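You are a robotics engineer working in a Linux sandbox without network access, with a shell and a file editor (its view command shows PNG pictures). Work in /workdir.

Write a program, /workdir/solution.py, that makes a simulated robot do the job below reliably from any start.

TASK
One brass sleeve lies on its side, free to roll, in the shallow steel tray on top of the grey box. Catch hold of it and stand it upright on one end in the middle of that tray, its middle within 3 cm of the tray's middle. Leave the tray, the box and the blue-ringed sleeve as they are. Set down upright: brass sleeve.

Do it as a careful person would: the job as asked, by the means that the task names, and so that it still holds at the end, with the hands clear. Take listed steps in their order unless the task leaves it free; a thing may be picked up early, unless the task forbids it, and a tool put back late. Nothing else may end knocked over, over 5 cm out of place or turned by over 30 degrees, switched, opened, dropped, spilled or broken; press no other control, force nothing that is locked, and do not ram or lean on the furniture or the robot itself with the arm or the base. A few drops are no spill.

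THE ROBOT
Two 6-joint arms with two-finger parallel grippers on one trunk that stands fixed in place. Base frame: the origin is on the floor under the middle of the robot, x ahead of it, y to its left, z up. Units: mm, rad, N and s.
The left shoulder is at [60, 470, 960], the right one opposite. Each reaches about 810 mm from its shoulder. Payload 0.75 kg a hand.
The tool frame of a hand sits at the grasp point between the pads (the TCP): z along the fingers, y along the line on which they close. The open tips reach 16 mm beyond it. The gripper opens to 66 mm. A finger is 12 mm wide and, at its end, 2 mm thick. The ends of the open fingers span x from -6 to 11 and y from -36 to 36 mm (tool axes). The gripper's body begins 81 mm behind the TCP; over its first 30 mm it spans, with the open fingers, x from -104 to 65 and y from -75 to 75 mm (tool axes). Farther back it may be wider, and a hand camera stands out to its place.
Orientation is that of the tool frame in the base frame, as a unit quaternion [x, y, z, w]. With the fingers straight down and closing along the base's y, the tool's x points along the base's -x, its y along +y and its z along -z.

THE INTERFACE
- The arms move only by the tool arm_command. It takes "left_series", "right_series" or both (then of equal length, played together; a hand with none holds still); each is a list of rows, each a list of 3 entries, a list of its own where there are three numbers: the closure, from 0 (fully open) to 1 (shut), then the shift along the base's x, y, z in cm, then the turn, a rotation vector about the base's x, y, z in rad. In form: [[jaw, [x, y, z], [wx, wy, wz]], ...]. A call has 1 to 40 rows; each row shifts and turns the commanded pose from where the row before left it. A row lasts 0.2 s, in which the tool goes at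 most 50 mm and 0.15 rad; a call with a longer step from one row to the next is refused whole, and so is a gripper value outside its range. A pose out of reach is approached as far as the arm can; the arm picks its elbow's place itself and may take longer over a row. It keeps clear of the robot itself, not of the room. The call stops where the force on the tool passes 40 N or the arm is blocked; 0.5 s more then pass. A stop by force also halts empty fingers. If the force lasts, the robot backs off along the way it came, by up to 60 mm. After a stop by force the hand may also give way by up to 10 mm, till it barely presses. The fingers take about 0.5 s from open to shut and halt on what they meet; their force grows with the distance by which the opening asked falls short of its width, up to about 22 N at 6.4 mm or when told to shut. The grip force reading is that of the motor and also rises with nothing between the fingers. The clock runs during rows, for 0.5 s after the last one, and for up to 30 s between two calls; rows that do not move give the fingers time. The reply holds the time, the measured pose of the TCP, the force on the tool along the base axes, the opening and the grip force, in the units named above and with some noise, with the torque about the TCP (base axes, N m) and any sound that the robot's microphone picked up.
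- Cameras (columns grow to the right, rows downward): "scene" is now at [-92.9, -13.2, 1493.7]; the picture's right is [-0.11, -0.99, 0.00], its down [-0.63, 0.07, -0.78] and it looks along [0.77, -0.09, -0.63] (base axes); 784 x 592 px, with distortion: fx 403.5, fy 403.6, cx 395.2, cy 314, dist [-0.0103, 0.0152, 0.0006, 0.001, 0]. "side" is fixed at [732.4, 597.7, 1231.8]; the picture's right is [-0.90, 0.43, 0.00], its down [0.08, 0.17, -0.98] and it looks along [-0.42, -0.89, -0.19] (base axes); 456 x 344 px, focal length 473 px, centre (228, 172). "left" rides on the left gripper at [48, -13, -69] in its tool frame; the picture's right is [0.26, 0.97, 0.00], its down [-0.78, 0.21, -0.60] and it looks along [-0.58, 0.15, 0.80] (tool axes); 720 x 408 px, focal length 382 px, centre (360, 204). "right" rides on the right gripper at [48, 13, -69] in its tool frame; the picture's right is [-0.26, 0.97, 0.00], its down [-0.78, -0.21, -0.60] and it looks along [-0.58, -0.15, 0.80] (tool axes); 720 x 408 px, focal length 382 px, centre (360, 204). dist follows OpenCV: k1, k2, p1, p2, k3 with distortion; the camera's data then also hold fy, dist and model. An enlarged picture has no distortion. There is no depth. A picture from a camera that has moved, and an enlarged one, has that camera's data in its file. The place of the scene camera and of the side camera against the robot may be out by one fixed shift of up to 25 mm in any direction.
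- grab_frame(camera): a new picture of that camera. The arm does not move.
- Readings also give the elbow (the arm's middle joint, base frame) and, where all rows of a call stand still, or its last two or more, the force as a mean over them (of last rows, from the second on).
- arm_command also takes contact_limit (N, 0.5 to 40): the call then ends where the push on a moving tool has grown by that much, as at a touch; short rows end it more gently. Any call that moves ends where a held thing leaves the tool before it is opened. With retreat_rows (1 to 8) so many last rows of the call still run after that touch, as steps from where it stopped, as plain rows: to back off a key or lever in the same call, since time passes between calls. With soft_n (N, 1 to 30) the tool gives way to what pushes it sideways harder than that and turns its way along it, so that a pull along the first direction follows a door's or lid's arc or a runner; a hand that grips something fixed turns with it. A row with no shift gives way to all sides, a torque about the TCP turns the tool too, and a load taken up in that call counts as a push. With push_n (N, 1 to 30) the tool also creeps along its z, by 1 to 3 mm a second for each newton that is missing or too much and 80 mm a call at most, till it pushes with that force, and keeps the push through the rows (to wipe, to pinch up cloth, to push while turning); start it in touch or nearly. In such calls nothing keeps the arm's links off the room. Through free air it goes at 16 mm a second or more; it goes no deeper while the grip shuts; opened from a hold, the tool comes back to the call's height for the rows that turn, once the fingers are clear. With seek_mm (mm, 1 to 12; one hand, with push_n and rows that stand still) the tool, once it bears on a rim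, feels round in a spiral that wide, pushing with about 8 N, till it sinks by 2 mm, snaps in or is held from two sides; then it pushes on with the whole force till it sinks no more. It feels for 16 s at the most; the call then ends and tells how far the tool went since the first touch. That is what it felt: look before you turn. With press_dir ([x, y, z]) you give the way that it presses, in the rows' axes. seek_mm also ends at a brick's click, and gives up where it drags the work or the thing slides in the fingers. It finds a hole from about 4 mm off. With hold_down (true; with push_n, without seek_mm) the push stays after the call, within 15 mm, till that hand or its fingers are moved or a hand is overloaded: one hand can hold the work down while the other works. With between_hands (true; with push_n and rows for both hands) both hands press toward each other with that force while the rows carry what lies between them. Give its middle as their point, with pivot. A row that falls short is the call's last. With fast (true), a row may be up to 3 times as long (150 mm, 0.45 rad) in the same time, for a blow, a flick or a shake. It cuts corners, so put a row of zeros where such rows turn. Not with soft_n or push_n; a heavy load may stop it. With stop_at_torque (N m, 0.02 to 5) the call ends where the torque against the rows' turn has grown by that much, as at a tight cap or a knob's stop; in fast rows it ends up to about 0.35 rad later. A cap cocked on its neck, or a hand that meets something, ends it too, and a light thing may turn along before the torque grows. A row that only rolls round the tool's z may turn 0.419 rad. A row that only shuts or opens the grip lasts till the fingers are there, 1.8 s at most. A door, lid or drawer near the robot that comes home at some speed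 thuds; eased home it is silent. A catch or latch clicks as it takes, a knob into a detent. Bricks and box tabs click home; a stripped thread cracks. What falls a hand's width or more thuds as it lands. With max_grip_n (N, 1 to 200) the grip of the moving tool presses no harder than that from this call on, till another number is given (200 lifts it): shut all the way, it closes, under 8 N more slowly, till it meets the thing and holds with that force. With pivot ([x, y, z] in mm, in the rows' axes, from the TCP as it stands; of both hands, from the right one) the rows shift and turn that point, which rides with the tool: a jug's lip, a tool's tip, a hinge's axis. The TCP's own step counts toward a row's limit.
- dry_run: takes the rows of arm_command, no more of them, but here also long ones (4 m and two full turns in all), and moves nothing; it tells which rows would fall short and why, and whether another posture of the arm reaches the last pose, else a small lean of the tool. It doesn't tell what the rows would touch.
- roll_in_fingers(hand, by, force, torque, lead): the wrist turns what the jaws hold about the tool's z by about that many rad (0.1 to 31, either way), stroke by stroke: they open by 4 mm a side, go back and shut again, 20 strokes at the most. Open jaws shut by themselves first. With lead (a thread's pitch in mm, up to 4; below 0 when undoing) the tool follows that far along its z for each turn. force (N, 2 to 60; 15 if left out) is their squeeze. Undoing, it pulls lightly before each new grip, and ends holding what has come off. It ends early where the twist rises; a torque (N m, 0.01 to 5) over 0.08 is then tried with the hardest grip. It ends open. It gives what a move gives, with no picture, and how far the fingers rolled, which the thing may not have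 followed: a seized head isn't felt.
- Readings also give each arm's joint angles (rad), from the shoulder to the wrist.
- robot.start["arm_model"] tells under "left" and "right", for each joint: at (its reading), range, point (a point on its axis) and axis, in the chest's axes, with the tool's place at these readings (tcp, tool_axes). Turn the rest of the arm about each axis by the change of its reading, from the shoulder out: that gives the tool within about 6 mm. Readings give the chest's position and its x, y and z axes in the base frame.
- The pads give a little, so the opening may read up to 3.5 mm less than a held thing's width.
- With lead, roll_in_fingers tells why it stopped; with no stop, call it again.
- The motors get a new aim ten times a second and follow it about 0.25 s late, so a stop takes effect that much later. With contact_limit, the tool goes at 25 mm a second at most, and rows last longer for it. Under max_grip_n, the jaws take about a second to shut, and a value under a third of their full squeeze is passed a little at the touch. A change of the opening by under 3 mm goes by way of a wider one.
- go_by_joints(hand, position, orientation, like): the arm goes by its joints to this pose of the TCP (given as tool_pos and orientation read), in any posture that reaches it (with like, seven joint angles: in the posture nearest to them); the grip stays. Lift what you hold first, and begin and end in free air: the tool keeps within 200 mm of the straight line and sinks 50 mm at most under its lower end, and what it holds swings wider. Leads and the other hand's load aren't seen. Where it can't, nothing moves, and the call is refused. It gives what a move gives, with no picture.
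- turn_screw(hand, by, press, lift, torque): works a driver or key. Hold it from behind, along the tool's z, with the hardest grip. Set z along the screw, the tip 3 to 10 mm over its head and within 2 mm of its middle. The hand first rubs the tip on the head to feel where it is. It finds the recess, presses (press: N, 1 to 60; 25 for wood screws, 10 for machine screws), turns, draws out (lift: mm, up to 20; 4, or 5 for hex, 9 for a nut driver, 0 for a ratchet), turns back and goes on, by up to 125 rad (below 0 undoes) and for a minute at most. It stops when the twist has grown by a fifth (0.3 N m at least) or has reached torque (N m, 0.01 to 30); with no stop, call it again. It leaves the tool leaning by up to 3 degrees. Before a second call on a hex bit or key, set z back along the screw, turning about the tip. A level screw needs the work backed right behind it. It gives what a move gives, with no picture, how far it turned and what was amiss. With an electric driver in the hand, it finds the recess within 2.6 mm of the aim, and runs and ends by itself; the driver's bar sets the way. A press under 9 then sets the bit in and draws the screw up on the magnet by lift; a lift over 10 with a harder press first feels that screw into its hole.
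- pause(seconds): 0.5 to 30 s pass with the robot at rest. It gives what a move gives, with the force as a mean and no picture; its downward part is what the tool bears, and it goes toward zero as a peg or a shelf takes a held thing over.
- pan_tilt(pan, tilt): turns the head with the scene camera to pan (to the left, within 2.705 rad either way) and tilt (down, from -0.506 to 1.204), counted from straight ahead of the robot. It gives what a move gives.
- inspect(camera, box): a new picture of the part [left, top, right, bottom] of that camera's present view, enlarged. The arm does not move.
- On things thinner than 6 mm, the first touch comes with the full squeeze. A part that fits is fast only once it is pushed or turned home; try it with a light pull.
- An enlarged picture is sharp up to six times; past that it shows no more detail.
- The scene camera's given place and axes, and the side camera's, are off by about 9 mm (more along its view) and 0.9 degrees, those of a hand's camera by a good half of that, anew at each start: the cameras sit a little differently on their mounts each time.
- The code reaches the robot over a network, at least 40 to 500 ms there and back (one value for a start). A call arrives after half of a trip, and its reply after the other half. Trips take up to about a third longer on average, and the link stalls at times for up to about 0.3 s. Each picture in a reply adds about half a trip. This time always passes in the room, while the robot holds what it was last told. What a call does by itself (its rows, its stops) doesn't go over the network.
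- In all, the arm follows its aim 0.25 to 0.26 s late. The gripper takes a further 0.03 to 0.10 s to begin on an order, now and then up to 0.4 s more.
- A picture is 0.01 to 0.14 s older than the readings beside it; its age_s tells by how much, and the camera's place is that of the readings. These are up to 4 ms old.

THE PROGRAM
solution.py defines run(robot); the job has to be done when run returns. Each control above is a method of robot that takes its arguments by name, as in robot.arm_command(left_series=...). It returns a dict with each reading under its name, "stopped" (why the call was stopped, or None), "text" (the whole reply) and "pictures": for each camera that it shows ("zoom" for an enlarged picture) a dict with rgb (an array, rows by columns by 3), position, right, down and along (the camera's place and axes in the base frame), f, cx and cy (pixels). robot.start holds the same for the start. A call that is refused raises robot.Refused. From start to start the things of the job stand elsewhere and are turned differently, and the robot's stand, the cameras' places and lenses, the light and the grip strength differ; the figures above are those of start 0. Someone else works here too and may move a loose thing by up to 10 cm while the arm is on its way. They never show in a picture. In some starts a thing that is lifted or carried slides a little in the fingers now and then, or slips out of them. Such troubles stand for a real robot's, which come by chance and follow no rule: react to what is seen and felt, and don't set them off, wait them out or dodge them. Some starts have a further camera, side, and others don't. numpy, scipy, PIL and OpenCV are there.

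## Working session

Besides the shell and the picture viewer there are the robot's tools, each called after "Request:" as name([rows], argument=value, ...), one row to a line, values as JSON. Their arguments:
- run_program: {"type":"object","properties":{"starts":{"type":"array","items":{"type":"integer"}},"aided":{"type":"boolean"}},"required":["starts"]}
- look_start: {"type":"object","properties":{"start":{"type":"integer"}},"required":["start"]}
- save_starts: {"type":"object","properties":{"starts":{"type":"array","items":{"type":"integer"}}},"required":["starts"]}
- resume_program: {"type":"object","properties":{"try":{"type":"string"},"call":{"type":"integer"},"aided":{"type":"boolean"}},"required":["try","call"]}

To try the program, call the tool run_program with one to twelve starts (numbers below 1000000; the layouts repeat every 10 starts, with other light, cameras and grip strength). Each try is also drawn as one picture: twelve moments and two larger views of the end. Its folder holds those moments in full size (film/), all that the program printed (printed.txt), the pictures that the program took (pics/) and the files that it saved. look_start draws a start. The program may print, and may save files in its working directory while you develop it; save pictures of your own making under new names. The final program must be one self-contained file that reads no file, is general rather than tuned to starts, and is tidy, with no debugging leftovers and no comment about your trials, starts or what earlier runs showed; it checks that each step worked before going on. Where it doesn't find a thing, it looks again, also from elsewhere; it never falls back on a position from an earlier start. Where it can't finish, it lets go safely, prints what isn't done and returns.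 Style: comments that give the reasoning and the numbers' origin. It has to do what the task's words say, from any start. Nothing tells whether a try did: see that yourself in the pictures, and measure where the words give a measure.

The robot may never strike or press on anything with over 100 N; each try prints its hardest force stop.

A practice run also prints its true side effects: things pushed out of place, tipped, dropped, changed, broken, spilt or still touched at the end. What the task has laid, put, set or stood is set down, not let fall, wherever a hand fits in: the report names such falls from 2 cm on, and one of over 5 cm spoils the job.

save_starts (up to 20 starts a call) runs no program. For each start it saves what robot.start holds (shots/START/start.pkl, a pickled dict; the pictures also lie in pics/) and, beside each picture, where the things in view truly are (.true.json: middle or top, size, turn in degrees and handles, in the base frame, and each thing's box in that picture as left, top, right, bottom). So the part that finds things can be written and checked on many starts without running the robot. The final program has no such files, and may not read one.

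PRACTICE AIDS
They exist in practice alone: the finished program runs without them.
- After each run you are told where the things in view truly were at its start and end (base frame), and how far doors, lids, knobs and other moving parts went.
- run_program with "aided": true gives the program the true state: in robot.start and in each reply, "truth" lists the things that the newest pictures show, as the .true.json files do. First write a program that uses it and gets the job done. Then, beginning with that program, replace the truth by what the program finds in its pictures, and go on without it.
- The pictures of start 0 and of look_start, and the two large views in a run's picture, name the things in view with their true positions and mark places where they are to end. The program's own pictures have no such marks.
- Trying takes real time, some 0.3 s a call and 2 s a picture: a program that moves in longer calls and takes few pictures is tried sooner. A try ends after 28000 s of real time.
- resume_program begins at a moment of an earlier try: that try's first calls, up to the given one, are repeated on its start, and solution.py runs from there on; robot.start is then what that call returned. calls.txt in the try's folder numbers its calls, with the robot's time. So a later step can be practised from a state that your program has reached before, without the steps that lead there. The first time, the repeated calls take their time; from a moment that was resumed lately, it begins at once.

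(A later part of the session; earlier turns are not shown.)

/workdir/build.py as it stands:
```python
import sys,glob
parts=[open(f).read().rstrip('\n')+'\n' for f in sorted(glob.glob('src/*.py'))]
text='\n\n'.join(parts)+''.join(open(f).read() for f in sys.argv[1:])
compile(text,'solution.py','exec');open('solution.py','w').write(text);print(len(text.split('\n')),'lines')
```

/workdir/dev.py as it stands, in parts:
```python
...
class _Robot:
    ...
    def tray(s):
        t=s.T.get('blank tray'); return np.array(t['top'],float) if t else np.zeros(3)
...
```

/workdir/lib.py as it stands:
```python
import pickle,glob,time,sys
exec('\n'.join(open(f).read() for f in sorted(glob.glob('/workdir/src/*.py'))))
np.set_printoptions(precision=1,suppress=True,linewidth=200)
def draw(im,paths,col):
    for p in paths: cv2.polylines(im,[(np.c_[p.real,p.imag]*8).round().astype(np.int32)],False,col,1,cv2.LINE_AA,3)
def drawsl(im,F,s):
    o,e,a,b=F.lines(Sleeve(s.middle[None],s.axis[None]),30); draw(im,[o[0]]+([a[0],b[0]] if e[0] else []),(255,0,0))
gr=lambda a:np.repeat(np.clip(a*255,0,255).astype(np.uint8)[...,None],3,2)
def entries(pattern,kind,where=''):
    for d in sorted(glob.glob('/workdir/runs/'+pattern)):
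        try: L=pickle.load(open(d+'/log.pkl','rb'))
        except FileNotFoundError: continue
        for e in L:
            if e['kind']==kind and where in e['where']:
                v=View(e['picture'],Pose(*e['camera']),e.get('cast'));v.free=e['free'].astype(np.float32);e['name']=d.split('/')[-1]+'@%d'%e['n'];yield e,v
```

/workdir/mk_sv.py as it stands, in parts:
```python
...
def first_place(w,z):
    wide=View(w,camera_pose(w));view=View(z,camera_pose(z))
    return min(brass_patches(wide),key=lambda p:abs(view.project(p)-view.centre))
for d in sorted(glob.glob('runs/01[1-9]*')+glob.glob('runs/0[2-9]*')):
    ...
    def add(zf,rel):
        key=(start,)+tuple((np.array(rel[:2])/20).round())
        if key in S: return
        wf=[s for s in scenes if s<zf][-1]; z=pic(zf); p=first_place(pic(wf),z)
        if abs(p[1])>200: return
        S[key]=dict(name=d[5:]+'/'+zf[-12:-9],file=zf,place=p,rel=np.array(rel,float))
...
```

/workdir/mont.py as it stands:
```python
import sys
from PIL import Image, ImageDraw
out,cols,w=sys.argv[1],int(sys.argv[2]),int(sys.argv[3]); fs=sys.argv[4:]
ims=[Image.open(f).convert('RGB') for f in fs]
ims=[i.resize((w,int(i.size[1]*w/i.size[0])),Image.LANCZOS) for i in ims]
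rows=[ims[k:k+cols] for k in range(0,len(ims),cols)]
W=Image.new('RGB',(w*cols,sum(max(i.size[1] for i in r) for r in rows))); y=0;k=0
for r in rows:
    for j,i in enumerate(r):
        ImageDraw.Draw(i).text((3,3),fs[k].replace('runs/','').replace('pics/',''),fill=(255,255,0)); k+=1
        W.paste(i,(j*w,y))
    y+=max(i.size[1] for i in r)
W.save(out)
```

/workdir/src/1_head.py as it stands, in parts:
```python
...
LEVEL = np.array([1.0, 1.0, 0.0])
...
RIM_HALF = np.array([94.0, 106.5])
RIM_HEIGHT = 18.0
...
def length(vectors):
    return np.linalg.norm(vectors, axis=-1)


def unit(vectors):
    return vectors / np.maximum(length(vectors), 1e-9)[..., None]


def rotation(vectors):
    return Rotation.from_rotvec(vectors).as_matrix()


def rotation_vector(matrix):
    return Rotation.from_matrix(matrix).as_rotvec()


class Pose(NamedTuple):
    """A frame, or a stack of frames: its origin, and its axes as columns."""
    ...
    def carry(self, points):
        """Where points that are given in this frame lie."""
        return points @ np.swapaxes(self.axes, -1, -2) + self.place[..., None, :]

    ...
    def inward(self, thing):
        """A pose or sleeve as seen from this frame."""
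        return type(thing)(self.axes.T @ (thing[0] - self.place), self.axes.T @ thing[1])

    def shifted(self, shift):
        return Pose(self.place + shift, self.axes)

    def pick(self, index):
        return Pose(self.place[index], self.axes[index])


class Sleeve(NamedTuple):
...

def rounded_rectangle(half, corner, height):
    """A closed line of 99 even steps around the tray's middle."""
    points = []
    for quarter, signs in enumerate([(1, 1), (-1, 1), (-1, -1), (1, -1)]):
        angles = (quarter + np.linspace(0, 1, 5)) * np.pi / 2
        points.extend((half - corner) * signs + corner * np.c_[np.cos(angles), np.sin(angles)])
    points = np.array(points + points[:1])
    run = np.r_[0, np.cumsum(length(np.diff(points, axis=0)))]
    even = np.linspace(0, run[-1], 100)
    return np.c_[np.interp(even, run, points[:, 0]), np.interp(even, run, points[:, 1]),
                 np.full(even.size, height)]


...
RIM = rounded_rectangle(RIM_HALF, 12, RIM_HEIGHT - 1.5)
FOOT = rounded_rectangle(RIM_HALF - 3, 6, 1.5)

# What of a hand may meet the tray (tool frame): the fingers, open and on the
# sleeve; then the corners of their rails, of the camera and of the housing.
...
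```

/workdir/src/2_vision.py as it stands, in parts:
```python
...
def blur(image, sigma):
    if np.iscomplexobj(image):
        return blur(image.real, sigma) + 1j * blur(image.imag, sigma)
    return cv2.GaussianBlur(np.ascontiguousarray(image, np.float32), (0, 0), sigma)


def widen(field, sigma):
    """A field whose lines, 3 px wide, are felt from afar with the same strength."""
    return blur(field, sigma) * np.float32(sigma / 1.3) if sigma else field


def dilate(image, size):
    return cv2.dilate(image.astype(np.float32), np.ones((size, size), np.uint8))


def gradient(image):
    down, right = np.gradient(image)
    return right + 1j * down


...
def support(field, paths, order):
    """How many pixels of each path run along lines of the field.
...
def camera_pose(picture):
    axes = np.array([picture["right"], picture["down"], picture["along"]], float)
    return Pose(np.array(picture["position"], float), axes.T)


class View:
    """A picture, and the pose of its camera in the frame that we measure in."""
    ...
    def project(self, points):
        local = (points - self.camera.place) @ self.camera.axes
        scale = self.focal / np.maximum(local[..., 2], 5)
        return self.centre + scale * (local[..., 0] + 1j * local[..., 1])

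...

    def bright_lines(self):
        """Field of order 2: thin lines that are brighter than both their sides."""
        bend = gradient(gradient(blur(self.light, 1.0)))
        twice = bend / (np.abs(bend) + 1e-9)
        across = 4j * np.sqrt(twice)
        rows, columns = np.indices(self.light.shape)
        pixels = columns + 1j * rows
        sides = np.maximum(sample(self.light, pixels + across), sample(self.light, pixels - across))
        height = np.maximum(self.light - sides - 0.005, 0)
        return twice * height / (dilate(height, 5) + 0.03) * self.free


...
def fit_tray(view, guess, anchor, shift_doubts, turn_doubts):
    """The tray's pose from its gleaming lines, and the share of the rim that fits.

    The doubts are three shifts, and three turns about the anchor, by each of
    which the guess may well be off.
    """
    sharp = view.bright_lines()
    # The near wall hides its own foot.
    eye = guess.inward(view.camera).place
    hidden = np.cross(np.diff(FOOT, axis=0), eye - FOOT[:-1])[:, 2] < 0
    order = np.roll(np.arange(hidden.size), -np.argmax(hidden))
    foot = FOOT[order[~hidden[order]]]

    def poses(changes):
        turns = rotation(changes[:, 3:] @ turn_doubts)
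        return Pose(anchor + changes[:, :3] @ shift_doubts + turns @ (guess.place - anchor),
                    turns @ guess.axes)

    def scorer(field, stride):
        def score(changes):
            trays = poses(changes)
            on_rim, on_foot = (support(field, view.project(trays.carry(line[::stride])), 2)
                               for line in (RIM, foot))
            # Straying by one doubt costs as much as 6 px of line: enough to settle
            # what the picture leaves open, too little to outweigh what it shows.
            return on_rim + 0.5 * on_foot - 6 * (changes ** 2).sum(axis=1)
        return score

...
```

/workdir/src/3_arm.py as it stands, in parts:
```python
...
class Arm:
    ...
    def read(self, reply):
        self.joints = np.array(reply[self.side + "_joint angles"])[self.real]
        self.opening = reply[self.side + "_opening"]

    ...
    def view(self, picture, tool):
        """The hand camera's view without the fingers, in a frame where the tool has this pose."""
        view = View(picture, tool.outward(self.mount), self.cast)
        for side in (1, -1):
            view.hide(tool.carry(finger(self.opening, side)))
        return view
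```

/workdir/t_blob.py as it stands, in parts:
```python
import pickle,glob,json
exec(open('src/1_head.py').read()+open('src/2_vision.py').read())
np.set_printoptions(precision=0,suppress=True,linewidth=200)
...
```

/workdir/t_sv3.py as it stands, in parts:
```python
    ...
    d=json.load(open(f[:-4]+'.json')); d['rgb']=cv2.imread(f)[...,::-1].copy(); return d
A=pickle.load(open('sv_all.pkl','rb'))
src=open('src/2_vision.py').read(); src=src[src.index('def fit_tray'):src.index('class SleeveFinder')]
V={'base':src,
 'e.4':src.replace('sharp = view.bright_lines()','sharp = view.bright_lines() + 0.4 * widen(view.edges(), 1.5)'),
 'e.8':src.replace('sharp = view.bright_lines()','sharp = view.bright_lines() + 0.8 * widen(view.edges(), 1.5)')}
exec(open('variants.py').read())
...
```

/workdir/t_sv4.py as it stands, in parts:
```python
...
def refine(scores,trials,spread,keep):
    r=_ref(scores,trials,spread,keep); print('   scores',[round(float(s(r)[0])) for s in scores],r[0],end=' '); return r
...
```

View /workdir/m.png

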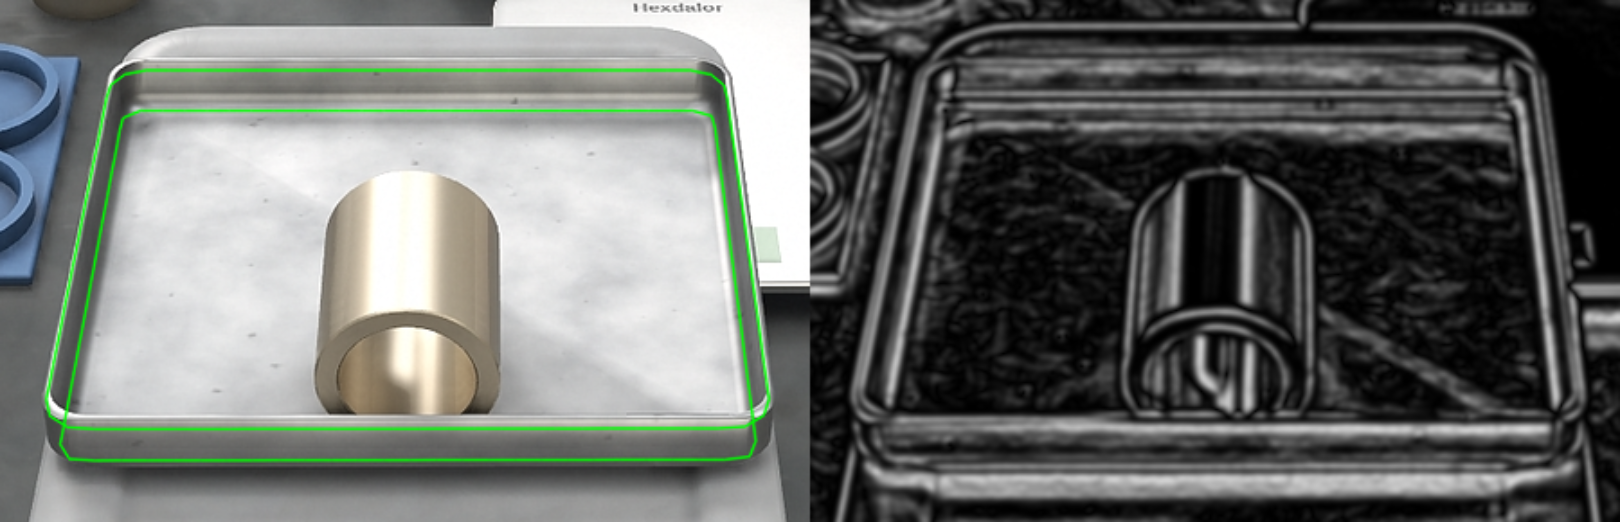

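```bash
cd /workdir && (timeout 570 python t_sv3.py base > sv_base.txt; cp sv_res.pkl sv_base.pkl; cat sv_base.txt)
```

```text
['base']
011_start9/201       | 33.2 -12.9 -0.5 s0.45 0.27
013_start29/006      |  5.6  -3.7 -0.3 s0.38 0.50
023_start2199/006    | 28.9  -0.4 -0.3 s0.37 0.58
rms [4.2] median [0.8] shares [[37.3 42.1 57.3]]
```

```bash
cd /workdir && cat > t_sv5.py <<'E'
from lib import *
import lib,json
from multiprocessing import Pool
cv2.setNumThreads(1)
def pic(f):
    d=json.load(open(f[:-4]+'.json')); d['rgb']=cv2.imread(f)[...,::-1].copy(); return d
A,_,R0=pickle.load(open('sv_base.pkl','rb'))
for e,r in zip(A,R0): e['true']=r[0,5:8]+r[0,:3]*LEVEL*(length(r[0,:2])>10)
def corners(rad):
    return np.array([np.c_[(RIM_HALF-rad)*s+rad*np.c_[np.cos(a),np.sin(a)],np.full(5,RIM_HEIGHT-1.5)] for q,s in enumerate([(1,1),(-1,1),(-1,-1),(1,-1)]) for a in [(q+np.linspace(0,1,5))*np.pi/2]]).reshape(-1,3)
def crisp(v,eps):
    sl=gradient(v.light-blur(v.light,2)); return widen(-(sl/(dilate(np.abs(sl),7)+eps))**2,1.5)
VAR={'base':(0,0,0,.5),'c2':(2,0,0,.5),'c4':(4,0,0,.5),'k.5':(0,.5,.01,.5),'k1':(0,1,.01,.5),'c2k1':(2,1,.01,.5),'f1':(0,0,0,1)}
exec(open('variants.py').read())
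names=sys.argv[1].split(',')
def one(e):
    z=pic(e['file']); v=View(z,camera_pose(z)); B=v.bright_lines(); o=[]
    guess=Pose(e['true'],np.eye(3)); eye=guess.inward(v.camera).place
    hidden=np.cross(np.diff(FOOT,axis=0),eye-FOOT[:-1])[:,2]<0
    order=np.roll(np.arange(hidden.size),-np.argmax(hidden)); foot=FOOT[order[~hidden[order]]]
    D=np.array([[30,0,0],[0,15,0],30*unit(-eye)]); T=np.diag([.012,.012,.02]); C=corners(12)
    for k in names:
        wc,wk,eps,wf=VAR[k]; sharp=B+wk*crisp(v,eps) if wk else B; res=[]
        for wrong in (0,1):
            def scorer(field,stride):
                def score(ch):
                    sh=ch[:,:3]@D; t=Pose(guess.place+sh,rotation(ch[:,3:]@T))
                    s=support(field,v.project(t.carry(RIM[::stride])),2)+wf*support(field,v.project(t.carry(foot[::stride])),2)
                    if wc: s=s+wc*support(field,v.project(t.carry(C)).reshape(-1,5),2).reshape(-1,4).sum(1)
                    d=length(sh)-13
                    return s-6*(ch[:,3:]**2).sum(1)-100*np.maximum(-d if wrong else d,0)
                return score
            scores=[scorer(widen(sharp,4.5),3),scorer(widen(sharp,2.2),1),scorer(sharp,1)]
            tr=np.random.default_rng(0).standard_normal((12000 if wrong else 1000,6))*([1]*6 if wrong else [.2,.3,.2,1,1,1])
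            b=refine(scores,tr,np.r_[4/length(D),1,1,1],16 if wrong else 4); res.append(scores[-1](b)[0])
        o.append(res)
    return o
with Pool(2) as p: R=np.array(p.map(one,A,1))
Q=R[:,:,0]/R[:,:,1]
print(names)
for i in sorted(set(np.argsort(Q,axis=0)[:5].ravel()),key=lambda i:Q[i,0]): print('%-20s'%A[i]['name'],*['%.2f'%q for q in Q[i]])
for p in (0,3,10,50): print('pct %-16d'%p,*['%.2f'%q for q in np.percentile(Q,p,axis=0)])
E
time timeout 570 python t_sv5.py base,c2,c4,k.5,k1,c2k1,f1
```

```text
['base', 'c2', 'c4', 'k.5', 'k1', 'c2k1', 'f1']
011_start9/201       0.47 0.51 0.52 0.55 0.62 0.64 0.44
023_start2199/006    0.88 1.00 1.11 1.07 1.09 1.11 1.02
015_start29/063      1.01 1.04 1.07 1.04 1.06 1.09 0.94
013_start29/006      1.01 0.98 0.91 0.94 0.88 0.86 0.97
021_start149/006     1.01 1.03 1.04 1.01 1.01 1.05 0.99
020_start10/170      1.02 1.01 1.01 1.02 1.01 1.01 1.05
014_start35/061      1.02 1.01 1.01 1.01 1.01 1.00 1.02
011_start20/053      1.04 1.03 1.02 1.07 1.12 1.11 1.00
014_start36/064      1.06 1.07 1.08 1.07 1.10 1.11 0.95
022_start147/058     1.08 1.12 1.14 1.09 1.10 1.13 0.92
021_start148/006     1.10 1.15 1.17 1.09 1.09 1.13 0.93
pct 0                0.47 0.51 0.52 0.55 0.62 0.64 0.44
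pct 3                1.01 1.01 1.02 1.02 1.01 1.04 0.95
pct 10               1.05 1.07 1.07 1.07 1.08 1.10 0.98
pct 50               1.10 1.12 1.13 1.11 1.11 1.13 1.03
real	7m20.153s
user	13m14.212s
sys	0m4.372s
```

```bash
cd /workdir && sed -i 's/d=length(sh)-13/d=length(np.cross(sh,unit(eye)))-9/; s/^for e,r in zip(A,R0)/R0=R0[[i for i,e in enumerate(A) if "9\/201" not in e["name"]]];A=[e for e in A if "9\/201" not in e["name"]]\nfor e,r in zip(A,R0)/' t_sv5.py && time timeout 570 python t_sv5.py base,c2,c4,k.5,k1,c2k1,f1; python mont.py m.png 2 600 runs/011_start9/pics/201_zoom.png runs/013_start29/pics/006_zoom.png
```

```text
['base', 'c2', 'c4', 'k.5', 'k1', 'c2k1', 'f1']
023_start2199/006    0.96 1.13 1.23 1.02 1.13 1.28 1.16
014_start34/006      1.02 1.08 1.11 1.46 1.46 1.59 1.15
023_start1644/006    1.05 1.05 1.06 1.09 1.15 1.17 1.12
021_start143/006     1.07 1.06 1.06 1.09 1.14 1.16 1.17
021_start146/006     1.08 1.14 1.20 1.19 1.34 1.44 1.31
013_start29/006      1.08 1.11 1.20 1.14 1.15 1.26 1.29
011_start20/053      1.10 1.11 1.23 1.18 1.25 1.31 1.22
012_start24/006      1.12 1.19 1.21 1.12 1.05 1.15 1.32
011_start18/006      1.17 1.13 1.10 1.17 1.18 1.19 1.22
011_start13/006      1.17 1.29 1.40 1.18 1.12 1.22 1.14
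013_start28/047      1.18 1.16 1.13 1.18 1.18 1.20 1.29
020_start30/092      1.21 1.30 1.21 1.46 1.39 1.53 1.08
020_start10/170      1.25 1.45 1.57 1.27 1.27 1.17 1.11
014_start36/064      1.32 1.49 1.66 1.33 1.34 1.49 1.08
011_start13/056      1.33 1.46 1.59 1.32 1.26 1.37 1.01
011_start21/006      1.33 1.43 1.55 1.19 1.10 1.19 1.15
015_start39/006      1.38 1.53 1.50 1.43 1.41 1.53 1.07
012_start2/006       1.40 1.30 1.30 1.30 1.29 1.19 1.28
015_start39/062      1.42 1.32 1.34 1.49 1.41 1.53 1.08
pct 0                0.96 1.05 1.06 1.02 1.05 1.15 1.01
pct 3                1.07 1.11 1.13 1.13 1.14 1.18 1.08
pct 10               1.13 1.16 1.20 1.19 1.18 1.23 1.10
pct 50               1.33 1.39 1.38 1.39 1.38 1.45 1.20
real	7m48.909s
user	13m18.337s
sys	0m4.374s
```

View /workdir/m.png

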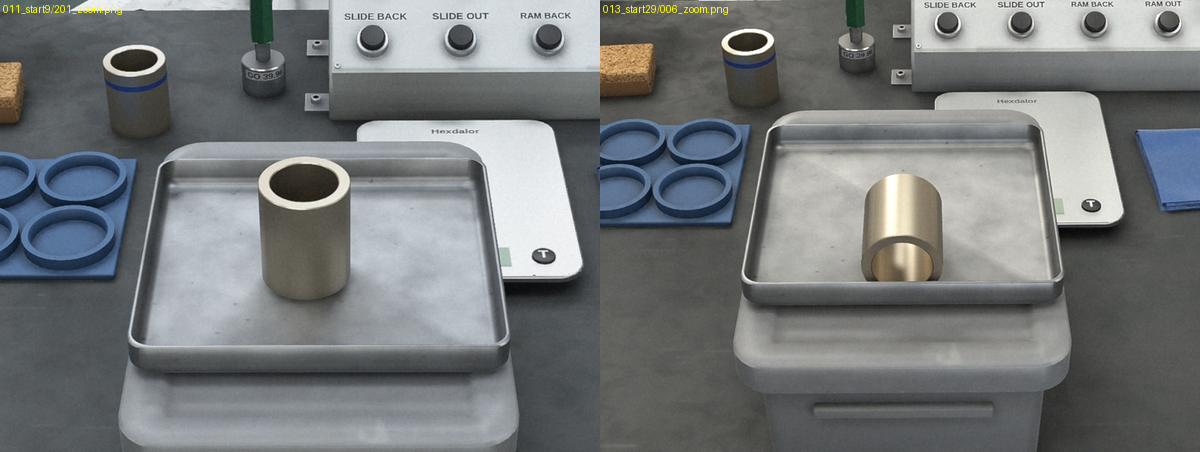

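```bash
cd /workdir && cp -r src src_23 && python - <<'E'
def sub(f,a,b):
    s=open(f).read(); assert s.count(a)==1,a; open(f,'w').write(s.replace(a,b))
h=open('src/1_head.py').read()
old=h[h.index('def rounded_rectangle'):h.index('# What of a hand may meet')]
new='''def rounded_corners(half, radius, height):
    """The four arcs of a rounded rectangle around the tray's middle."""
    angles = (np.arange(4)[:, None] + np.linspace(0, 1, 7)) * np.pi / 2
    centres = np.append(half - radius, height) * [(1, 1, 1), (-1, 1, 1), (-1, -1, 1), (1, -1, 1)]
    return centres[:, None] + radius * np.stack([np.cos(angles), np.sin(angles), 0 * angles], -1)


def closed_line(arcs):
    """A closed line of 99 even steps through these arcs."""
    points = np.vstack([*arcs, arcs[0, 0]])
    run = np.r_[0, np.cumsum(length(np.diff(points, axis=0)))]
    return np.transpose([np.interp(np.linspace(0, run[-1], 100), run, axis) for axis in points.T])


# The tray gleams where its steel bends: along the rim, and along the foot of its walls.
RIM_CORNERS = rounded_corners(RIM_HALF, 12, RIM_HEIGHT - 1.5)
RIM = closed_line(RIM_CORNERS)
FOOT = closed_line(rounded_corners(RIM_HALF - 3, 6, 1.5))

'''
sub('src/1_head.py',old,new)
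v='src/2_vision.py'
sub(v,'''    def bright_lines(self):''','''    def crisp_edges(self):
        """Field of order 2, without the soft edges of shadows and of what steel mirrors."""
        slope = gradient(self.light - blur(self.light, 2))
        return widen(-(slope / (dilate(np.abs(slope), 7) + 0.01)) ** 2, 1.5) * self.free

    def bright_lines(self):''')
sub(v,'''    sharp = view.bright_lines()
''','''    # Against a bright ground, the rim's gleam shows only as an edge.
    sharp = 0.6 * (view.bright_lines() + view.crisp_edges())
''')
sub(v,'''    foot = FOOT[order[~hidden[order]]]
''','''    # Straight lines have doubles on the walls and on the box; the corners have none.
    lines = [(1, RIM), (0.5, FOOT[order[~hidden[order]]])] + [(2, arc) for arc in RIM_CORNERS]
''')
s=open(v).read()
old=s[s.index('    def scorer(field, stride):'):s.index('class SleeveFinder')]
new='''    def fitting(changes, field, order=2, stride=1):
        trays = poses(changes)
        return sum(weight * support(field, view.project(trays.carry(line[::stride])), order)
                   for weight, line in lines)

    def scorer(sigma, stride):
        # Straying by one doubt costs as much as 6 px of line: enough to settle
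        # what the picture leaves open, too little to outweigh what it shows.
        field = widen(sharp, sigma)
        return lambda changes: fitting(changes, field, 2, stride) - 6 * (changes ** 2).sum(axis=1)

    trials = np.random.default_rng(0).standard_normal((60000, 6))
    spread = np.r_[4 / length(shift_doubts), 0.02 / length(turn_doubts)]
    best = refine([scorer(4.5, 3), scorer(2.2, 1), scorer(0, 1)], trials, np.minimum(spread, 1), 24)
    return poses(best).pick(0), fitting(best, sharp)[0] / max(fitting(best, view.free, 0)[0], 300)


'''
sub(v,old,new)
E
cat > mk_false.py <<'E'
exec(open('mk_sv.py').read().split('for d in sorted')[0])
seen=set();F=[]
for d in sorted(glob.glob('runs/01[6-9]*')+glob.glob('runs/0[2-9]*')):
    start=int(d.split('start')[1])
    if start in seen: continue
    seen.add(start); scenes=sorted(glob.glob(d+'/pics/*_scene.png'))
    for zf in sorted(glob.glob(d+'/pics/*_zoom.png'))[1:4]:
        if int(zf[-12:-9])>12: break
        p=first_place(pic([s for s in scenes if s<zf][-1]),pic(zf))
        if abs(p[1])>150 or p[0]>680: F.append(dict(name=d[5:]+'/'+zf[-12:-9],file=zf,place=p,rel=np.zeros(3)))
pickle.dump(F,open('sv_false.pkl','wb'));print(len(F))
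E
python mk_false.py; sed -i "s/^A=pickle.load(open('sv_all.pkl','rb'))/import os;A=pickle.load(open(os.environ.get('SET','sv_all.pkl'),'rb'))/" t_sv3.py; time timeout 560 python t_sv3.py base
```

```text
0
['base']
rms [0.9] median [0.8] shares [[30.7 34.  39.2]]
real	6m51.492s
user	11m59.501s
sys	0m11.137s
```

```bash
cd /workdir && cp sv_res.pkl sv_new.pkl && sed -i 's/abs(view.project(p)-view.centre)/abs(view.project(p)-complex(*view.light.shape[::-1])\/2)/' mk_sv.py && python mk_false.py && time SET=sv_false.pkl timeout 500 python t_sv3.py base > sv_false.txt; python - <<'E'
import pickle,numpy as np
for f,sg in(('sv_new.pkl',1),('sv_res.pkl',-1)):
    A,_,R=pickle.load(open('/workdir/'+f,'rb'));R=R[:,0]
    print(f,len(A),'tray',np.percentile(R[:,3],[0,5,50,95,100]).round(2),'sleeve',np.percentile(R[:,4],[0,5,50,95,100]).round(2))
    for i in np.argsort(sg*np.minimum(R[:,3],R[:,4]))[:8]: print('  ',A[i]['name'],R[i,3:5].round(2),R[i,5:].round())
E
```

```text
97
sv_new.pkl 128 tray [0.31 0.35 0.39 0.45 0.52] sleeve [0.34 0.49 0.58 0.65 0.77]
   022_start146/055 [0.31 0.7 ] [514.  48. 967.]
   023_start2199/006 [0.32 0.58] [555.  27. 979.]
   013_start29/006 [0.33 0.5 ] [574.  18. 987.]
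   020_start10/170 [0.38 0.34] [606.  44. 942.]
   011_start9/006 [0.34 0.55] [587.   6. 969.]
   011_start20/053 [0.34 0.68] [571.   9. 959.]
   011_start12/006 [0.34 0.49] [529.  29. 977.]
   011_start13/056 [0.35 0.56] [535. -26. 960.]
sv_res.pkl 97 tray [0.08 0.09 0.15 0.19 0.22] sleeve [0.04 0.14 0.28 0.42 0.56]
   016_start20/007 [0.22 0.38] [629. 218. 968.]
   021_start146/007 [0.22 0.26] [574. 263. 989.]
   019_start33/007 [0.2  0.24] [620. 187. 957.]
   020_start18/007 [0.19 0.4 ] [ 626.  322. 1003.]
   016_start22/007 [0.18 0.25] [610. 205. 972.]
   023_start2306/007 [0.18 0.24] [590. 263. 981.]
   016_start28/007 [0.18 0.41] [ 613.  309. 1007.]
   020_start0/007 [0.18 0.4 ] [ 613.  228. 1002.]
real	3m41.710s
user	7m7.944s
sys	0m6.802s
```

```bash
cd /workdir && cat > t_ov6.py <<'E'
from lib import *
from multiprocessing import Pool
cv2.setNumThreads(1)
A=pickle.load(open('over_all.pkl','rb'))+[pickle.load(open(f,'rb')) for f in glob.glob('ovx_*.pkl')]
def err(e,tray): return tray.inward(Sleeve(*e['seen'])).middle-e['true_rel']
def one(e):
    v=View(e['picture'],Pose(*e['camera']),e.get('cast'));v.free=e['free'].astype(np.float32); seen=Sleeve(*e['seen'])
    t=Pose(*e['res'][0]); o=[np.r_[err(e,t)[:2],np.degrees(rotation_vector(t.axes))[0],e['res'][1]]]
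    for off in (0,25*(-1)**len(e['name'])):
        t,s=fit_tray(v,Pose(*e['arg'][0]).shifted(off*np.array([0,1,0])),seen.middle,np.diag([12,12,1.5]),0.01*np.eye(3)+0.04*np.outer(seen.axis,seen.axis))
        o.append(np.r_[err(e,t)[:2],np.degrees(rotation_vector(t.axes))[0],s])
    return o
with Pool(2) as p: R=np.array(p.map(one,A))
print('old | new | new, moved 25')
for e,r in zip(A,R):
    if length(r[:,:2]).max()>3.2: print('%-16s'%e['name'],*['|%5.1f %5.1f r%4.1f s%.2f'%tuple(x) for x in r])
print('rms',np.sqrt((R[:,:,:2]**2).sum(2).mean(0))*10,'shares',np.percentile(R[:,:,3],[0,3,50],axis=0).T*100)
E
time timeout 560 python t_ov6.py
```

```text
old | new | new, moved 25
011_start17_7    |  0.8  -3.7 r 3.8 s0.46 |  1.0  -2.3 r 4.9 s0.34 |  0.7  -2.6 r 4.4 s0.33
014_start37_52   | -0.1  -3.4 r 3.1 s0.46 |  0.1  -0.7 r 5.3 s0.42 |  0.4  -1.3 r 5.2 s0.41
015_start10_59   |  1.6  -5.5 r-0.8 s0.72 |  1.7  -5.2 r-0.2 s0.49 |  1.6  -5.3 r-0.2 s0.45
022_start146_10  |  1.4  -3.3 r 3.7 s0.59 |  1.2  -3.7 r 3.5 s0.38 |  1.0  -3.8 r 3.3 s0.38
022_start147_10  |  0.5  -3.6 r 3.5 s0.37 |  0.5  -2.1 r 4.6 s0.35 |  0.5  -4.7 r 1.7 s0.32
021_start146     |  1.6  -8.4 r 0.4 s0.53 |  1.5  -8.5 r 0.3 s0.36 |  1.5  -8.5 r 0.3 s0.36
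021_start147     |  0.6  -4.6 r 2.8 s0.36 |  0.7  -2.2 r 4.6 s0.35 |  0.8  -3.5 r 4.1 s0.34
rms [17.5 15.6 16.6] shares [[30.5 39.6 53.7]
 [31.7 34.4 43.7]
 [30.2 33.5 43.8]]
real	2m30.490s
user	4m43.728s
sys	0m0.864s
```

```bash
cd /workdir && python - <<'E'
def sub(f,a,b):
    s=open(f).read(); assert s.count(a)==1,a; open(f,'w').write(s.replace(a,b))
v='src/2_vision.py'
sub(v,'''    # Against a bright ground, the rim's gleam shows only as an edge.
    sharp = 0.6 * (view''','''    # Against a bright ground a gleam shows only as an edge. Where both show, they add up to 1.4.
    sharp = 0.7 * (view''')
sub(v,"and the share of the rim that fits.","and the share of them that fits.")
sub(v,'''    return poses(best).pick(0), fitting(best, sharp)[0] / max(fitting(best, view.free, 0)[0], 300)
''','''    # A tray that is nearly all out of sight must not get a good share from a few pixels.
    visible = max(fitting(best, view.free, order=0)[0], 300)
    return poses(best).pick(0), fitting(best, sharp)[0] / visible
''')
E
python build.py && cp solution.py solution_v24.py && awk 'length>100' solution.py; sed -n '/^def fit_tray/,/^class SleeveFinder/p' solution.py; python - <<'E'
import os;os.chdir('/workdir')
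import sys;sys.path.insert(0,'.')
from lib import *
import json
for f in ('runs/023_start2199/pics/006_zoom.png','runs/023_start1200/pics/006_zoom.png','runs/021_start146/pics/014_left.png'):
    d=json.load(open(f[:-4]+'.json')); d['rgb']=cv2.imread(f)[...,::-1].copy(); v=View(d,camera_pose(d))
    print(np.percentile(abs(v.bright_lines()+v.crisp_edges()),[99,99.9,99.99]).round(2).tolist())
E
```

```text
1139 lines
def fit_tray(view, guess, anchor, shift_doubts, turn_doubts):
    """The tray's pose from its gleaming lines, and the share of them that fits.

    The doubts are three shifts, and three turns about the anchor, by each of
    which the guess may well be off.
    """
    # Against a bright ground a gleam shows only as an edge. Where both show, they add up to 1.4.
    sharp = 0.7 * (view.bright_lines() + view.crisp_edges())
    # The near wall hides its own foot.
    eye = guess.inward(view.camera).place
    hidden = np.cross(np.diff(FOOT, axis=0), eye - FOOT[:-1])[:, 2] < 0
    order = np.roll(np.arange(hidden.size), -np.argmax(hidden))
    # Straight lines have doubles on the walls and on the box; the corners have none.
    lines = [(1, RIM), (0.5, FOOT[order[~hidden[order]]])] + [(2, arc) for arc in RIM_CORNERS]

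    def poses(changes):
        turns = rotation(changes[:, 3:] @ turn_doubts)
        return Pose(anchor + changes[:, :3] @ shift_doubts + turns @ (guess.place - anchor),
                    turns @ guess.axes)

    def fitting(changes, field, order=2, stride=1):
        trays = poses(changes)
        return sum(weight * support(field, view.project(trays.carry(line[::stride])), order)
                   for weight, line in lines)

    def scorer(sigma, stride):
        # Straying by one doubt costs as much as 6 px of line: enough to settle
        # what the picture leaves open, too little to outweigh what it shows.
        field = widen(sharp, sigma)
        return lambda changes: fitting(changes, field, 2, stride) - 6 * (changes ** 2).sum(axis=1)

    trials = np.random.default_rng(0).standard_normal((60000, 6))
    spread = np.r_[4 / length(shift_doubts), 0.02 / length(turn_doubts)]
    best = refine([scorer(4.5, 3), scorer(2.2, 1), scorer(0, 1)], trials, np.minimum(spread, 1), 24)
    # A tray that is nearly all out of sight must not get a good share from a few pixels.
    visible = max(fitting(best, view.free, order=0)[0], 300)
    return poses(best).pick(0), fitting(best, sharp)[0] / visible


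class SleeveFinder:
[0.83, 1.24, 1.42]
[0.86, 1.2, 1.39]
[0.95, 1.2, 1.34]
```

Request:
run_program(starts=[30510,31621,32732,33843,34954,35065,36176,37287,38398,39409,40519,41620])

```text
start 30510: the program ran to its end; ended at 152 s after 77 calls; force stops 0; side effects: none; picture: runs/024_start30510/film.png
truly, at the start (base frame, mm): brass sleeve middle [515.0, 19.0, 1010.0], turned -90.0 degrees; blank tray top [570.0, 19.0, 983.0], turned -90.0 degrees; steel tray middle [570.0, 19.0, 990.0], turned -90.0 degrees; box lid middle [570.0, 19.0, 967.0], turned 0.0 degrees; shipping box middle [570.0, 19.0, 911.0], turned 0.0 degrees
truly, at the end (base frame, mm): brass sleeve middle [567.0, 21.0, 1017.0], turned -123.0 degrees; blank tray top [570.0, 19.0, 983.0], turned -90.0 degrees; steel tray middle [570.0, 19.0, 990.0], turned -90.0 degrees; box lid middle [570.0, 19.0, 967.0], turned 0.0 degrees
truly, parts that move: parts scale tare button slides from 0 (shut) to 2 (open) mm: -0 at the start, -0 to -0 on the way, -0 at the end; slide back button slides from 0 (shut) to 4 (open) mm: -0 at the start, -0 to -0 on the way, -0 at the end
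The sleeve lies 54 mm from the tray's middle.
Setback: the sleeve slipped out of the fingers.
The sleeve lies 21 mm from the tray's middle.
The sleeve stands 3 mm from the tray's middle.
Done.

start 31621: the program ran to its end; ended at 99 s after 45 calls; force stops 0; side effects: none; picture: runs/024_start31621/film.png
truly, at the start (base frame, mm): brass sleeve middle [434.0, 0.0, 1010.0], turned -90.0 degrees; blank tray top [489.0, 0.0, 983.0], turned -90.0 degrees; steel tray middle [489.0, 0.0, 990.0], turned -90.0 degrees; box lid middle [489.0, 0.0, 967.0], turned 0.0 degrees; shipping box middle [489.0, 0.0, 911.0], turned 0.0 degrees
truly, at the end (base frame, mm): brass sleeve middle [486.0, -2.0, 1017.0], turned 74.0 degrees; blank tray top [489.0, 0.0, 983.0], turned -90.0 degrees; steel tray middle [489.0, 0.0, 990.0], turned -90.0 degrees; box lid middle [489.0, 0.0, 967.0], turned 0.0 degrees; shipping box middle [489.0, 0.0, 911.0], turned 0.0 degrees
truly, parts that move: parts scale tare button slides from 0 (shut) to 2 (open) mm: -0 at the start, -0 to -0 on the way, -0 at the end
The sleeve lies 55 mm from the tray's middle.
The sleeve stands 3 mm from the tray's middle.
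Done.

start 32732: the program ran to its end; ended at 98 s after 56 calls; force stops 0; side effects: none; picture: runs/024_start32732/film.png
truly, at the start (base frame, mm): brass sleeve middle [465.0, 6.0, 1010.0], turned -90.0 degrees; blank tray top [520.0, 6.0, 983.0], turned -90.0 degrees; steel tray middle [520.0, 6.0, 990.0], turned -90.0 degrees; box lid middle [520.0, 6.0, 967.0], turned 0.0 degrees; shipping box middle [520.0, 6.0, 911.0], turned 0.0 degrees
truly, at the end (base frame, mm): brass sleeve middle [515.0, 5.0, 1017.0], turned 61.0 degrees; blank tray top [520.0, 6.0, 983.0], turned -90.0 degrees; steel tray middle [520.0, 6.0, 990.0], turned -90.0 degrees; box lid middle [520.0, 6.0, 967.0], turned 0.0 degrees
truly, parts that move: parts scale tare button slides from 0 (shut) to 2 (open) mm: -0 at the start, -0 to -0 on the way, -0 at the end; slide back button slides from 0 (shut) to 4 (open) mm: -0 at the start, -0 to -0 on the way, -0 at the end
The sleeve lies 53 mm from the tray's middle.
The sleeve stands 5 mm from the tray's middle.
Done.

start 33843: the program ran to its end; ended at 105 s after 51 calls; force stops 0; side effects: none; picture: runs/024_start33843/film.png
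truly, at the start (base frame, mm): brass sleeve middle [465.0, -34.0, 1010.0], turned -90.0 degrees; blank tray top [520.0, -34.0, 983.0], turned -90.0 degrees; steel tray middle [520.0, -34.0, 990.0], turned -90.0 degrees; box lid middle [520.0, -34.0, 967.0], turned 0.0 degrees; shipping box middle [520.0, -34.0, 911.0], turned 0.0 degrees
truly, at the end (base frame, mm): brass sleeve middle [518.0, -36.0, 1017.0], turned 103.0 degrees; blank tray top [520.0, -34.0, 983.0], turned -90.0 degrees; steel tray middle [520.0, -34.0, 990.0], turned -90.0 degrees; box lid middle [520.0, -34.0, 967.0], turned 0.0 degrees; shipping box middle [520.0, -34.0, 911.0], turned 0.0 degrees
truly, parts that move: parts scale tare button slides from 0 (shut) to 2 (open) mm: -0 at the start, -0 to -0 on the way, -0 at the end; slide back button slides from 0 (shut) to 4 (open) mm: -0 at the start, -0 to -0 on the way, -0 at the end; slide out button slides from 0 (shut) to 4 (open) mm: -0 at the start, -0 to -0 on the way, -0 at the end
The sleeve lies 55 mm from the tray's middle.
The sleeve stands 3 mm from the tray's middle.
Done.

start 34954: the program ran to its end; ended at 96 s after 49 calls; force stops 1, the hardest at 40 N; side effects: none; picture: runs/024_start34954/film.png
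truly, at the start (base frame, mm): brass sleeve middle [490.0, 0.0, 1010.0], turned -90.0 degrees; blank tray top [545.0, 0.0, 983.0], turned -90.0 degrees; steel tray middle [545.0, 0.0, 990.0], turned -90.0 degrees; box lid middle [545.0, 0.0, 967.0], turned 0.0 degrees; shipping box middle [545.0, 0.0, 911.0], turned 0.0 degrees
truly, at the end (base frame, mm): brass sleeve middle [541.0, 2.0, 1017.0], turned 108.0 degrees; blank tray top [545.0, 0.0, 983.0], turned -90.0 degrees; steel tray middle [545.0, 0.0, 990.0], turned -90.0 degrees; box lid middle [545.0, 0.0, 967.0], turned 0.0 degrees
truly, parts that move: parts scale tare button slides from 0 (shut) to 2 (open) mm: -0 at the start, -0 to -0 on the way, -0 at the end; slide back button slides from 0 (shut) to 4 (open) mm: -0 at the start, -0 to -0 on the way, -0 at the end; slide out button slides from 0 (shut) to 4 (open) mm: -0 at the start, -0 to -0 on the way, -0 at the end; cycle start button slides from 0 (shut) to 4 (open) mm: -0 at the start, -0 to -0 on the way, -0 at the end
The sleeve lies 55 mm from the tray's middle.
The sleeve stands 5 mm from the tray's middle.
Done.

start 35065: the program ran to its end; ended at 107 s after 56 calls; force stops 0; side effects: none; picture: runs/024_start35065/film.png
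truly, at the start (base frame, mm): brass sleeve middle [515.0, 33.0, 1010.0], turned -90.0 degrees; blank tray top [570.0, 33.0, 983.0], turned -90.0 degrees; steel tray middle [570.0, 33.0, 990.0], turned -90.0 degrees; box lid middle [570.0, 33.0, 967.0], turned 0.0 degrees; shipping box middle [570.0, 33.0, 911.0], turned 0.0 degrees
truly, at the end (base frame, mm): brass sleeve middle [570.0, 34.0, 1017.0], turned 66.0 degrees; blank tray top [570.0, 33.0, 983.0], turned -90.0 degrees; steel tray middle [570.0, 33.0, 990.0], turned -90.0 degrees; box lid middle [570.0, 33.0, 967.0], turned 0.0 degrees
truly, parts that move: parts scale tare button slides from 0 (shut) to 2 (open) mm: -0 at the start, -0 to -0 on the way, -0 at the end; slide back button slides from 0 (shut) to 4 (open) mm: -0 at the start, -0 to -0 on the way, -0 at the end
The sleeve lies 56 mm from the tray's middle.
The sleeve stands 2 mm from the tray's middle.
Done.

start 36176: the program ran to its end; ended at 100 s after 48 calls; force stops 0; side effects: none; picture: runs/024_start36176/film.png
truly, at the start (base frame, mm): brass sleeve middle [465.0, 63.0, 1010.0], turned -90.0 degrees; blank tray top [520.0, 63.0, 983.0], turned -90.0 degrees; steel tray middle [520.0, 63.0, 990.0], turned -90.0 degrees; box lid middle [520.0, 63.0, 967.0], turned 0.0 degrees; shipping box middle [520.0, 63.0, 911.0], turned 0.0 degrees
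truly, at the end (base frame, mm): brass sleeve middle [520.0, 67.0, 1017.0], turned 75.0 degrees; blank tray top [520.0, 63.0, 983.0], turned -90.0 degrees; steel tray middle [520.0, 63.0, 990.0], turned -90.0 degrees; box lid middle [520.0, 63.0, 967.0], turned 0.0 degrees; shipping box middle [520.0, 63.0, 911.0], turned 0.0 degrees
truly, parts that move: parts scale tare button slides from 0 (shut) to 2 (open) mm: -0 at the start, -0 to -0 on the way, -0 at the end; slide back button slides from 0 (shut) to 4 (open) mm: -0 at the start, -0 to -0 on the way, -0 at the end
The sleeve lies 54 mm from the tray's middle.
The sleeve stands 4 mm from the tray's middle.
Done.

start 37287: the program ran to its end; ended at 100 s after 48 calls; force stops 0; side effects: none; picture: runs/024_start37287/film.png
truly, at the start (base frame, mm): brass sleeve middle [415.0, 69.0, 1010.0], turned -90.0 degrees; blank tray top [470.0, 69.0, 983.0], turned -90.0 degrees; steel tray middle [470.0, 69.0, 990.0], turned -90.0 degrees; box lid middle [470.0, 69.0, 967.0], turned 0.0 degrees; shipping box middle [470.0, 69.0, 911.0], turned 0.0 degrees; parts scale tare button middle [629.0, -96.0, 869.0], slid to -0.0 (shut 0.0, open 2.0)
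truly, at the end (base frame, mm): brass sleeve middle [469.0, 70.0, 1017.0], turned 78.0 degrees; blank tray top [470.0, 69.0, 983.0], turned -90.0 degrees; steel tray middle [470.0, 69.0, 990.0], turned -90.0 degrees; box lid middle [470.0, 69.0, 967.0], turned 0.0 degrees; shipping box middle [470.0, 69.0, 911.0], turned 0.0 degrees
truly, parts that move: parts scale tare button slides from 0 (shut) to 2 (open) mm: -0 at the start, -0 to -0 on the way, -0 at the end; slide back button slides from 0 (shut) to 4 (open) mm: -0 at the start, -0 to -0 on the way, -0 at the end; slide out button slides from 0 (shut) to 4 (open) mm: -0 at the start, -0 to -0 on the way, -0 at the end
The sleeve lies 56 mm from the tray's middle.
The sleeve stands 2 mm from the tray's middle.
Done.

start 38398: the program ran to its end; ended at 104 s after 44 calls; force stops 0; side effects: none; picture: runs/024_start38398/film.png
truly, at the start (base frame, mm): brass sleeve middle [515.0, 81.0, 1010.0], turned -90.0 degrees; blank tray top [570.0, 81.0, 983.0], turned -90.0 degrees; steel tray middle [570.0, 81.0, 990.0], turned -90.0 degrees; box lid middle [570.0, 81.0, 967.0], turned 0.0 degrees; shipping box middle [570.0, 81.0, 911.0], turned 0.0 degrees
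truly, at the end (base frame, mm): brass sleeve middle [565.0, 80.0, 1017.0], turned 69.0 degrees; blank tray top [570.0, 81.0, 983.0], turned -90.0 degrees; steel tray middle [570.0, 81.0, 990.0], turned -90.0 degrees; box lid middle [570.0, 81.0, 967.0], turned 0.0 degrees; shipping box middle [570.0, 81.0, 911.0], turned 0.0 degrees
truly, parts that move: parts scale tare button slides from 0 (shut) to 2 (open) mm: -0 at the start, -0 to -0 on the way, -0 at the end; slide back button slides from 0 (shut) to 4 (open) mm: -0 at the start, -0 to -0 on the way, -0 at the end
The sleeve lies 53 mm from the tray's middle.
The sleeve stands 4 mm from the tray's middle.
Done.

start 39409: the program ran to its end; ended at 120 s after 67 calls; force stops 0; side effects: none; picture: runs/024_start39409/film.png
truly, at the start (base frame, mm): brass sleeve middle [515.0, 22.0, 1010.0], turned -90.0 degrees; blank tray top [570.0, 22.0, 983.0], turned -90.0 degrees; steel tray middle [570.0, 22.0, 990.0], turned -90.0 degrees; box lid middle [570.0, 22.0, 967.0], turned 0.0 degrees; shipping box middle [570.0, 22.0, 911.0], turned 0.0 degrees
truly, at the end (base frame, mm): brass sleeve middle [568.0, 24.0, 1017.0], turned 65.0 degrees; blank tray top [570.0, 22.0, 983.0], turned -90.0 degrees; steel tray middle [570.0, 22.0, 990.0], turned -90.0 degrees; box lid middle [570.0, 22.0, 967.0], turned 0.0 degrees
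truly, parts that move: parts scale tare button slides from 0 (shut) to 2 (open) mm: -0 at the start, -0 to -0 on the way, -0 at the end; slide back button slides from 0 (shut) to 4 (open) mm: -0 at the start, -0 to -0 on the way, -0 at the end; slide out button slides from 0 (shut) to 4 (open) mm: -0 at the start, -0 to -0 on the way, -0 at the end
The sleeve lies 52 mm from the tray's middle.
The sleeve stands 1 mm from the tray's middle.
Done.

start 40519: the program ran to its end; ended at 101 s after 51 calls; force stops 0; side effects: none; picture: runs/024_start40519/film.png
truly, at the start (base frame, mm): brass sleeve middle [515.0, 22.0, 1010.0], turned -90.0 degrees; blank tray top [570.0, 22.0, 983.0], turned -90.0 degrees; steel tray middle [570.0, 22.0, 990.0], turned -90.0 degrees; box lid middle [570.0, 22.0, 967.0], turned 0.0 degrees; shipping box middle [570.0, 22.0, 911.0], turned 0.0 degrees
truly, at the end (base frame, mm): brass sleeve middle [569.0, 24.0, 1017.0], turned 71.0 degrees; blank tray top [570.0, 22.0, 983.0], turned -90.0 degrees; steel tray middle [570.0, 22.0, 990.0], turned -90.0 degrees; box lid middle [570.0, 22.0, 967.0], turned 0.0 degrees
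truly, parts that move: parts scale tare button slides from 0 (shut) to 2 (open) mm: -0 at the start, -0 to -0 on the way, -0 at the end; slide back button slides from 0 (shut) to 4 (open) mm: -0 at the start, -0 to -0 on the way, -0 at the end; slide out button slides from 0 (shut) to 4 (open) mm: -0 at the start, -0 to -0 on the way, -0 at the end
The sleeve lies 54 mm from the tray's middle.
The sleeve stands 2 mm from the tray's middle.
Done.

start 41620: the program ran to its end; ended at 89 s after 44 calls; force stops 0; side effects: none; picture: runs/024_start41620/film.png
truly, at the start (base frame, mm): brass sleeve middle [515.0, 19.0, 1010.0], turned -90.0 degrees; blank tray top [570.0, 19.0, 983.0], turned -90.0 degrees; steel tray middle [570.0, 19.0, 990.0], turned -90.0 degrees; box lid middle [570.0, 19.0, 967.0], turned 0.0 degrees; shipping box middle [570.0, 19.0, 911.0], turned 0.0 degrees
truly, at the end (base frame, mm): brass sleeve middle [569.0, 16.0, 1017.0], turned 73.0 degrees; blank tray top [570.0, 19.0, 983.0], turned -90.0 degrees; steel tray middle [570.0, 19.0, 990.0], turned -90.0 degrees; box lid middle [570.0, 19.0, 967.0], turned 0.0 degrees
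truly, parts that move: parts scale tare button slides from 0 (shut) to 2 (open) mm: -0 at the start, -0 to -0 on the way, -0 at the end; slide back button slides from 0 (shut) to 4 (open) mm: -0 at the start, -0 to -0 on the way, -0 at the end
The sleeve lies 54 mm from the tray's middle.
The sleeve stands 3 mm from the tray's middle.
Done.
```

```bash
cd /workdir && for r in 39409 34954 30510; do echo $r; awk '{printf "%s:%s%s ",$1,substr($4,1,1),int($2)}' runs/024_start$r/calls.txt; echo; done; python mont.py m.png 4 400 $(ls runs/024_start39409/pics/*_left.png | tail -4) $(ls runs/024_start34954/pics/*_right.png | tail -3) $(ls runs/024_start34954/pics/*_zoom.png | awk -F/ '$4>"030"' | head -1) $(for s in $(ls runs/024_start30510/pics/*_scene.png | tail -3); do n=$(basename $s | cut -c1-3); printf "runs/024_start30510/pics/%03d_zoom.png " $((10#$n+1)); done)
```

```text
39409
1:a1 2:a3 3:p4 4:g5 5:i5 6:i10 7:i14 8:i17 9:a29 10:g29 11:a33 12:g33 13:a35 14:g35 15:a37 16:a38 17:a39 18:g39 19:a42 20:a42 21:a44 22:a45 23:a46 24:a47 25:g47 26:a50 27:a51 28:a52 29:a53 30:a55 31:g55 32:a56 33:a57 34:g57 35:a60 36:a62 37:a63 38:a64 39:g64 40:a68 41:a70 42:a72 43:a74 44:a75 45:g75 46:a78 47:a79 48:a80 49:a81 50:a82 51:a84 52:a85 53:a86 54:a87 55:a88 56:a89 57:a93 58:a94 59:a97 60:a100 61:p101 62:g101 63:i101 64:i107 65:i111 66:i116 67:i120 
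34954
1:a1 2:a4 3:p5 4:g5 5:i5 6:i11 7:i15 8:a27 9:g27 10:a31 11:g31 12:a33 13:g33 14:a36 15:g36 16:a39 17:a40 18:a41 19:g41 20:a44 21:a46 22:a47 23:a48 24:g48 25:a52 26:a55 27:a57 28:a58 29:a59 30:a61 31:g61 32:a65 33:a66 34:a67 35:a68 36:a69 37:a71 38:a72 39:a73 40:a74 41:a77 42:a78 43:a81 44:a84 45:p85 46:g85 47:i85 48:i91 49:i95 
30510
1:a2 2:a4 3:p5 4:g5 5:i5 6:i11 7:a23 8:g23 9:a28 10:g28 11:a30 12:g30 13:a32 14:g32 15:a35 16:g35 17:a38 18:a40 19:a41 20:g42 21:a46 22:a48 23:a51 24:a52 25:a54 26:a56 27:a58 28:a62 29:p63 30:g63 31:i63 32:i69 33:a82 34:g82 35:a87 36:g87 37:a89 38:a90 39:a91 40:g91 41:a93 42:a94 43:a95 44:g95 45:a98 46:a99 47:a100 48:a101 49:a102 50:g102 51:a105 52:a108 53:a109 54:g109 55:a113 56:a115 57:a117 58:a120 59:a121 60:g121 61:a124 62:a125 63:a127 64:a128 65:a129 66:a130 67:a132 68:a133 69:a134 70:a136 71:a138 72:a140 73:a144 74:p145 75:g145 76:i145 77:i151 
```

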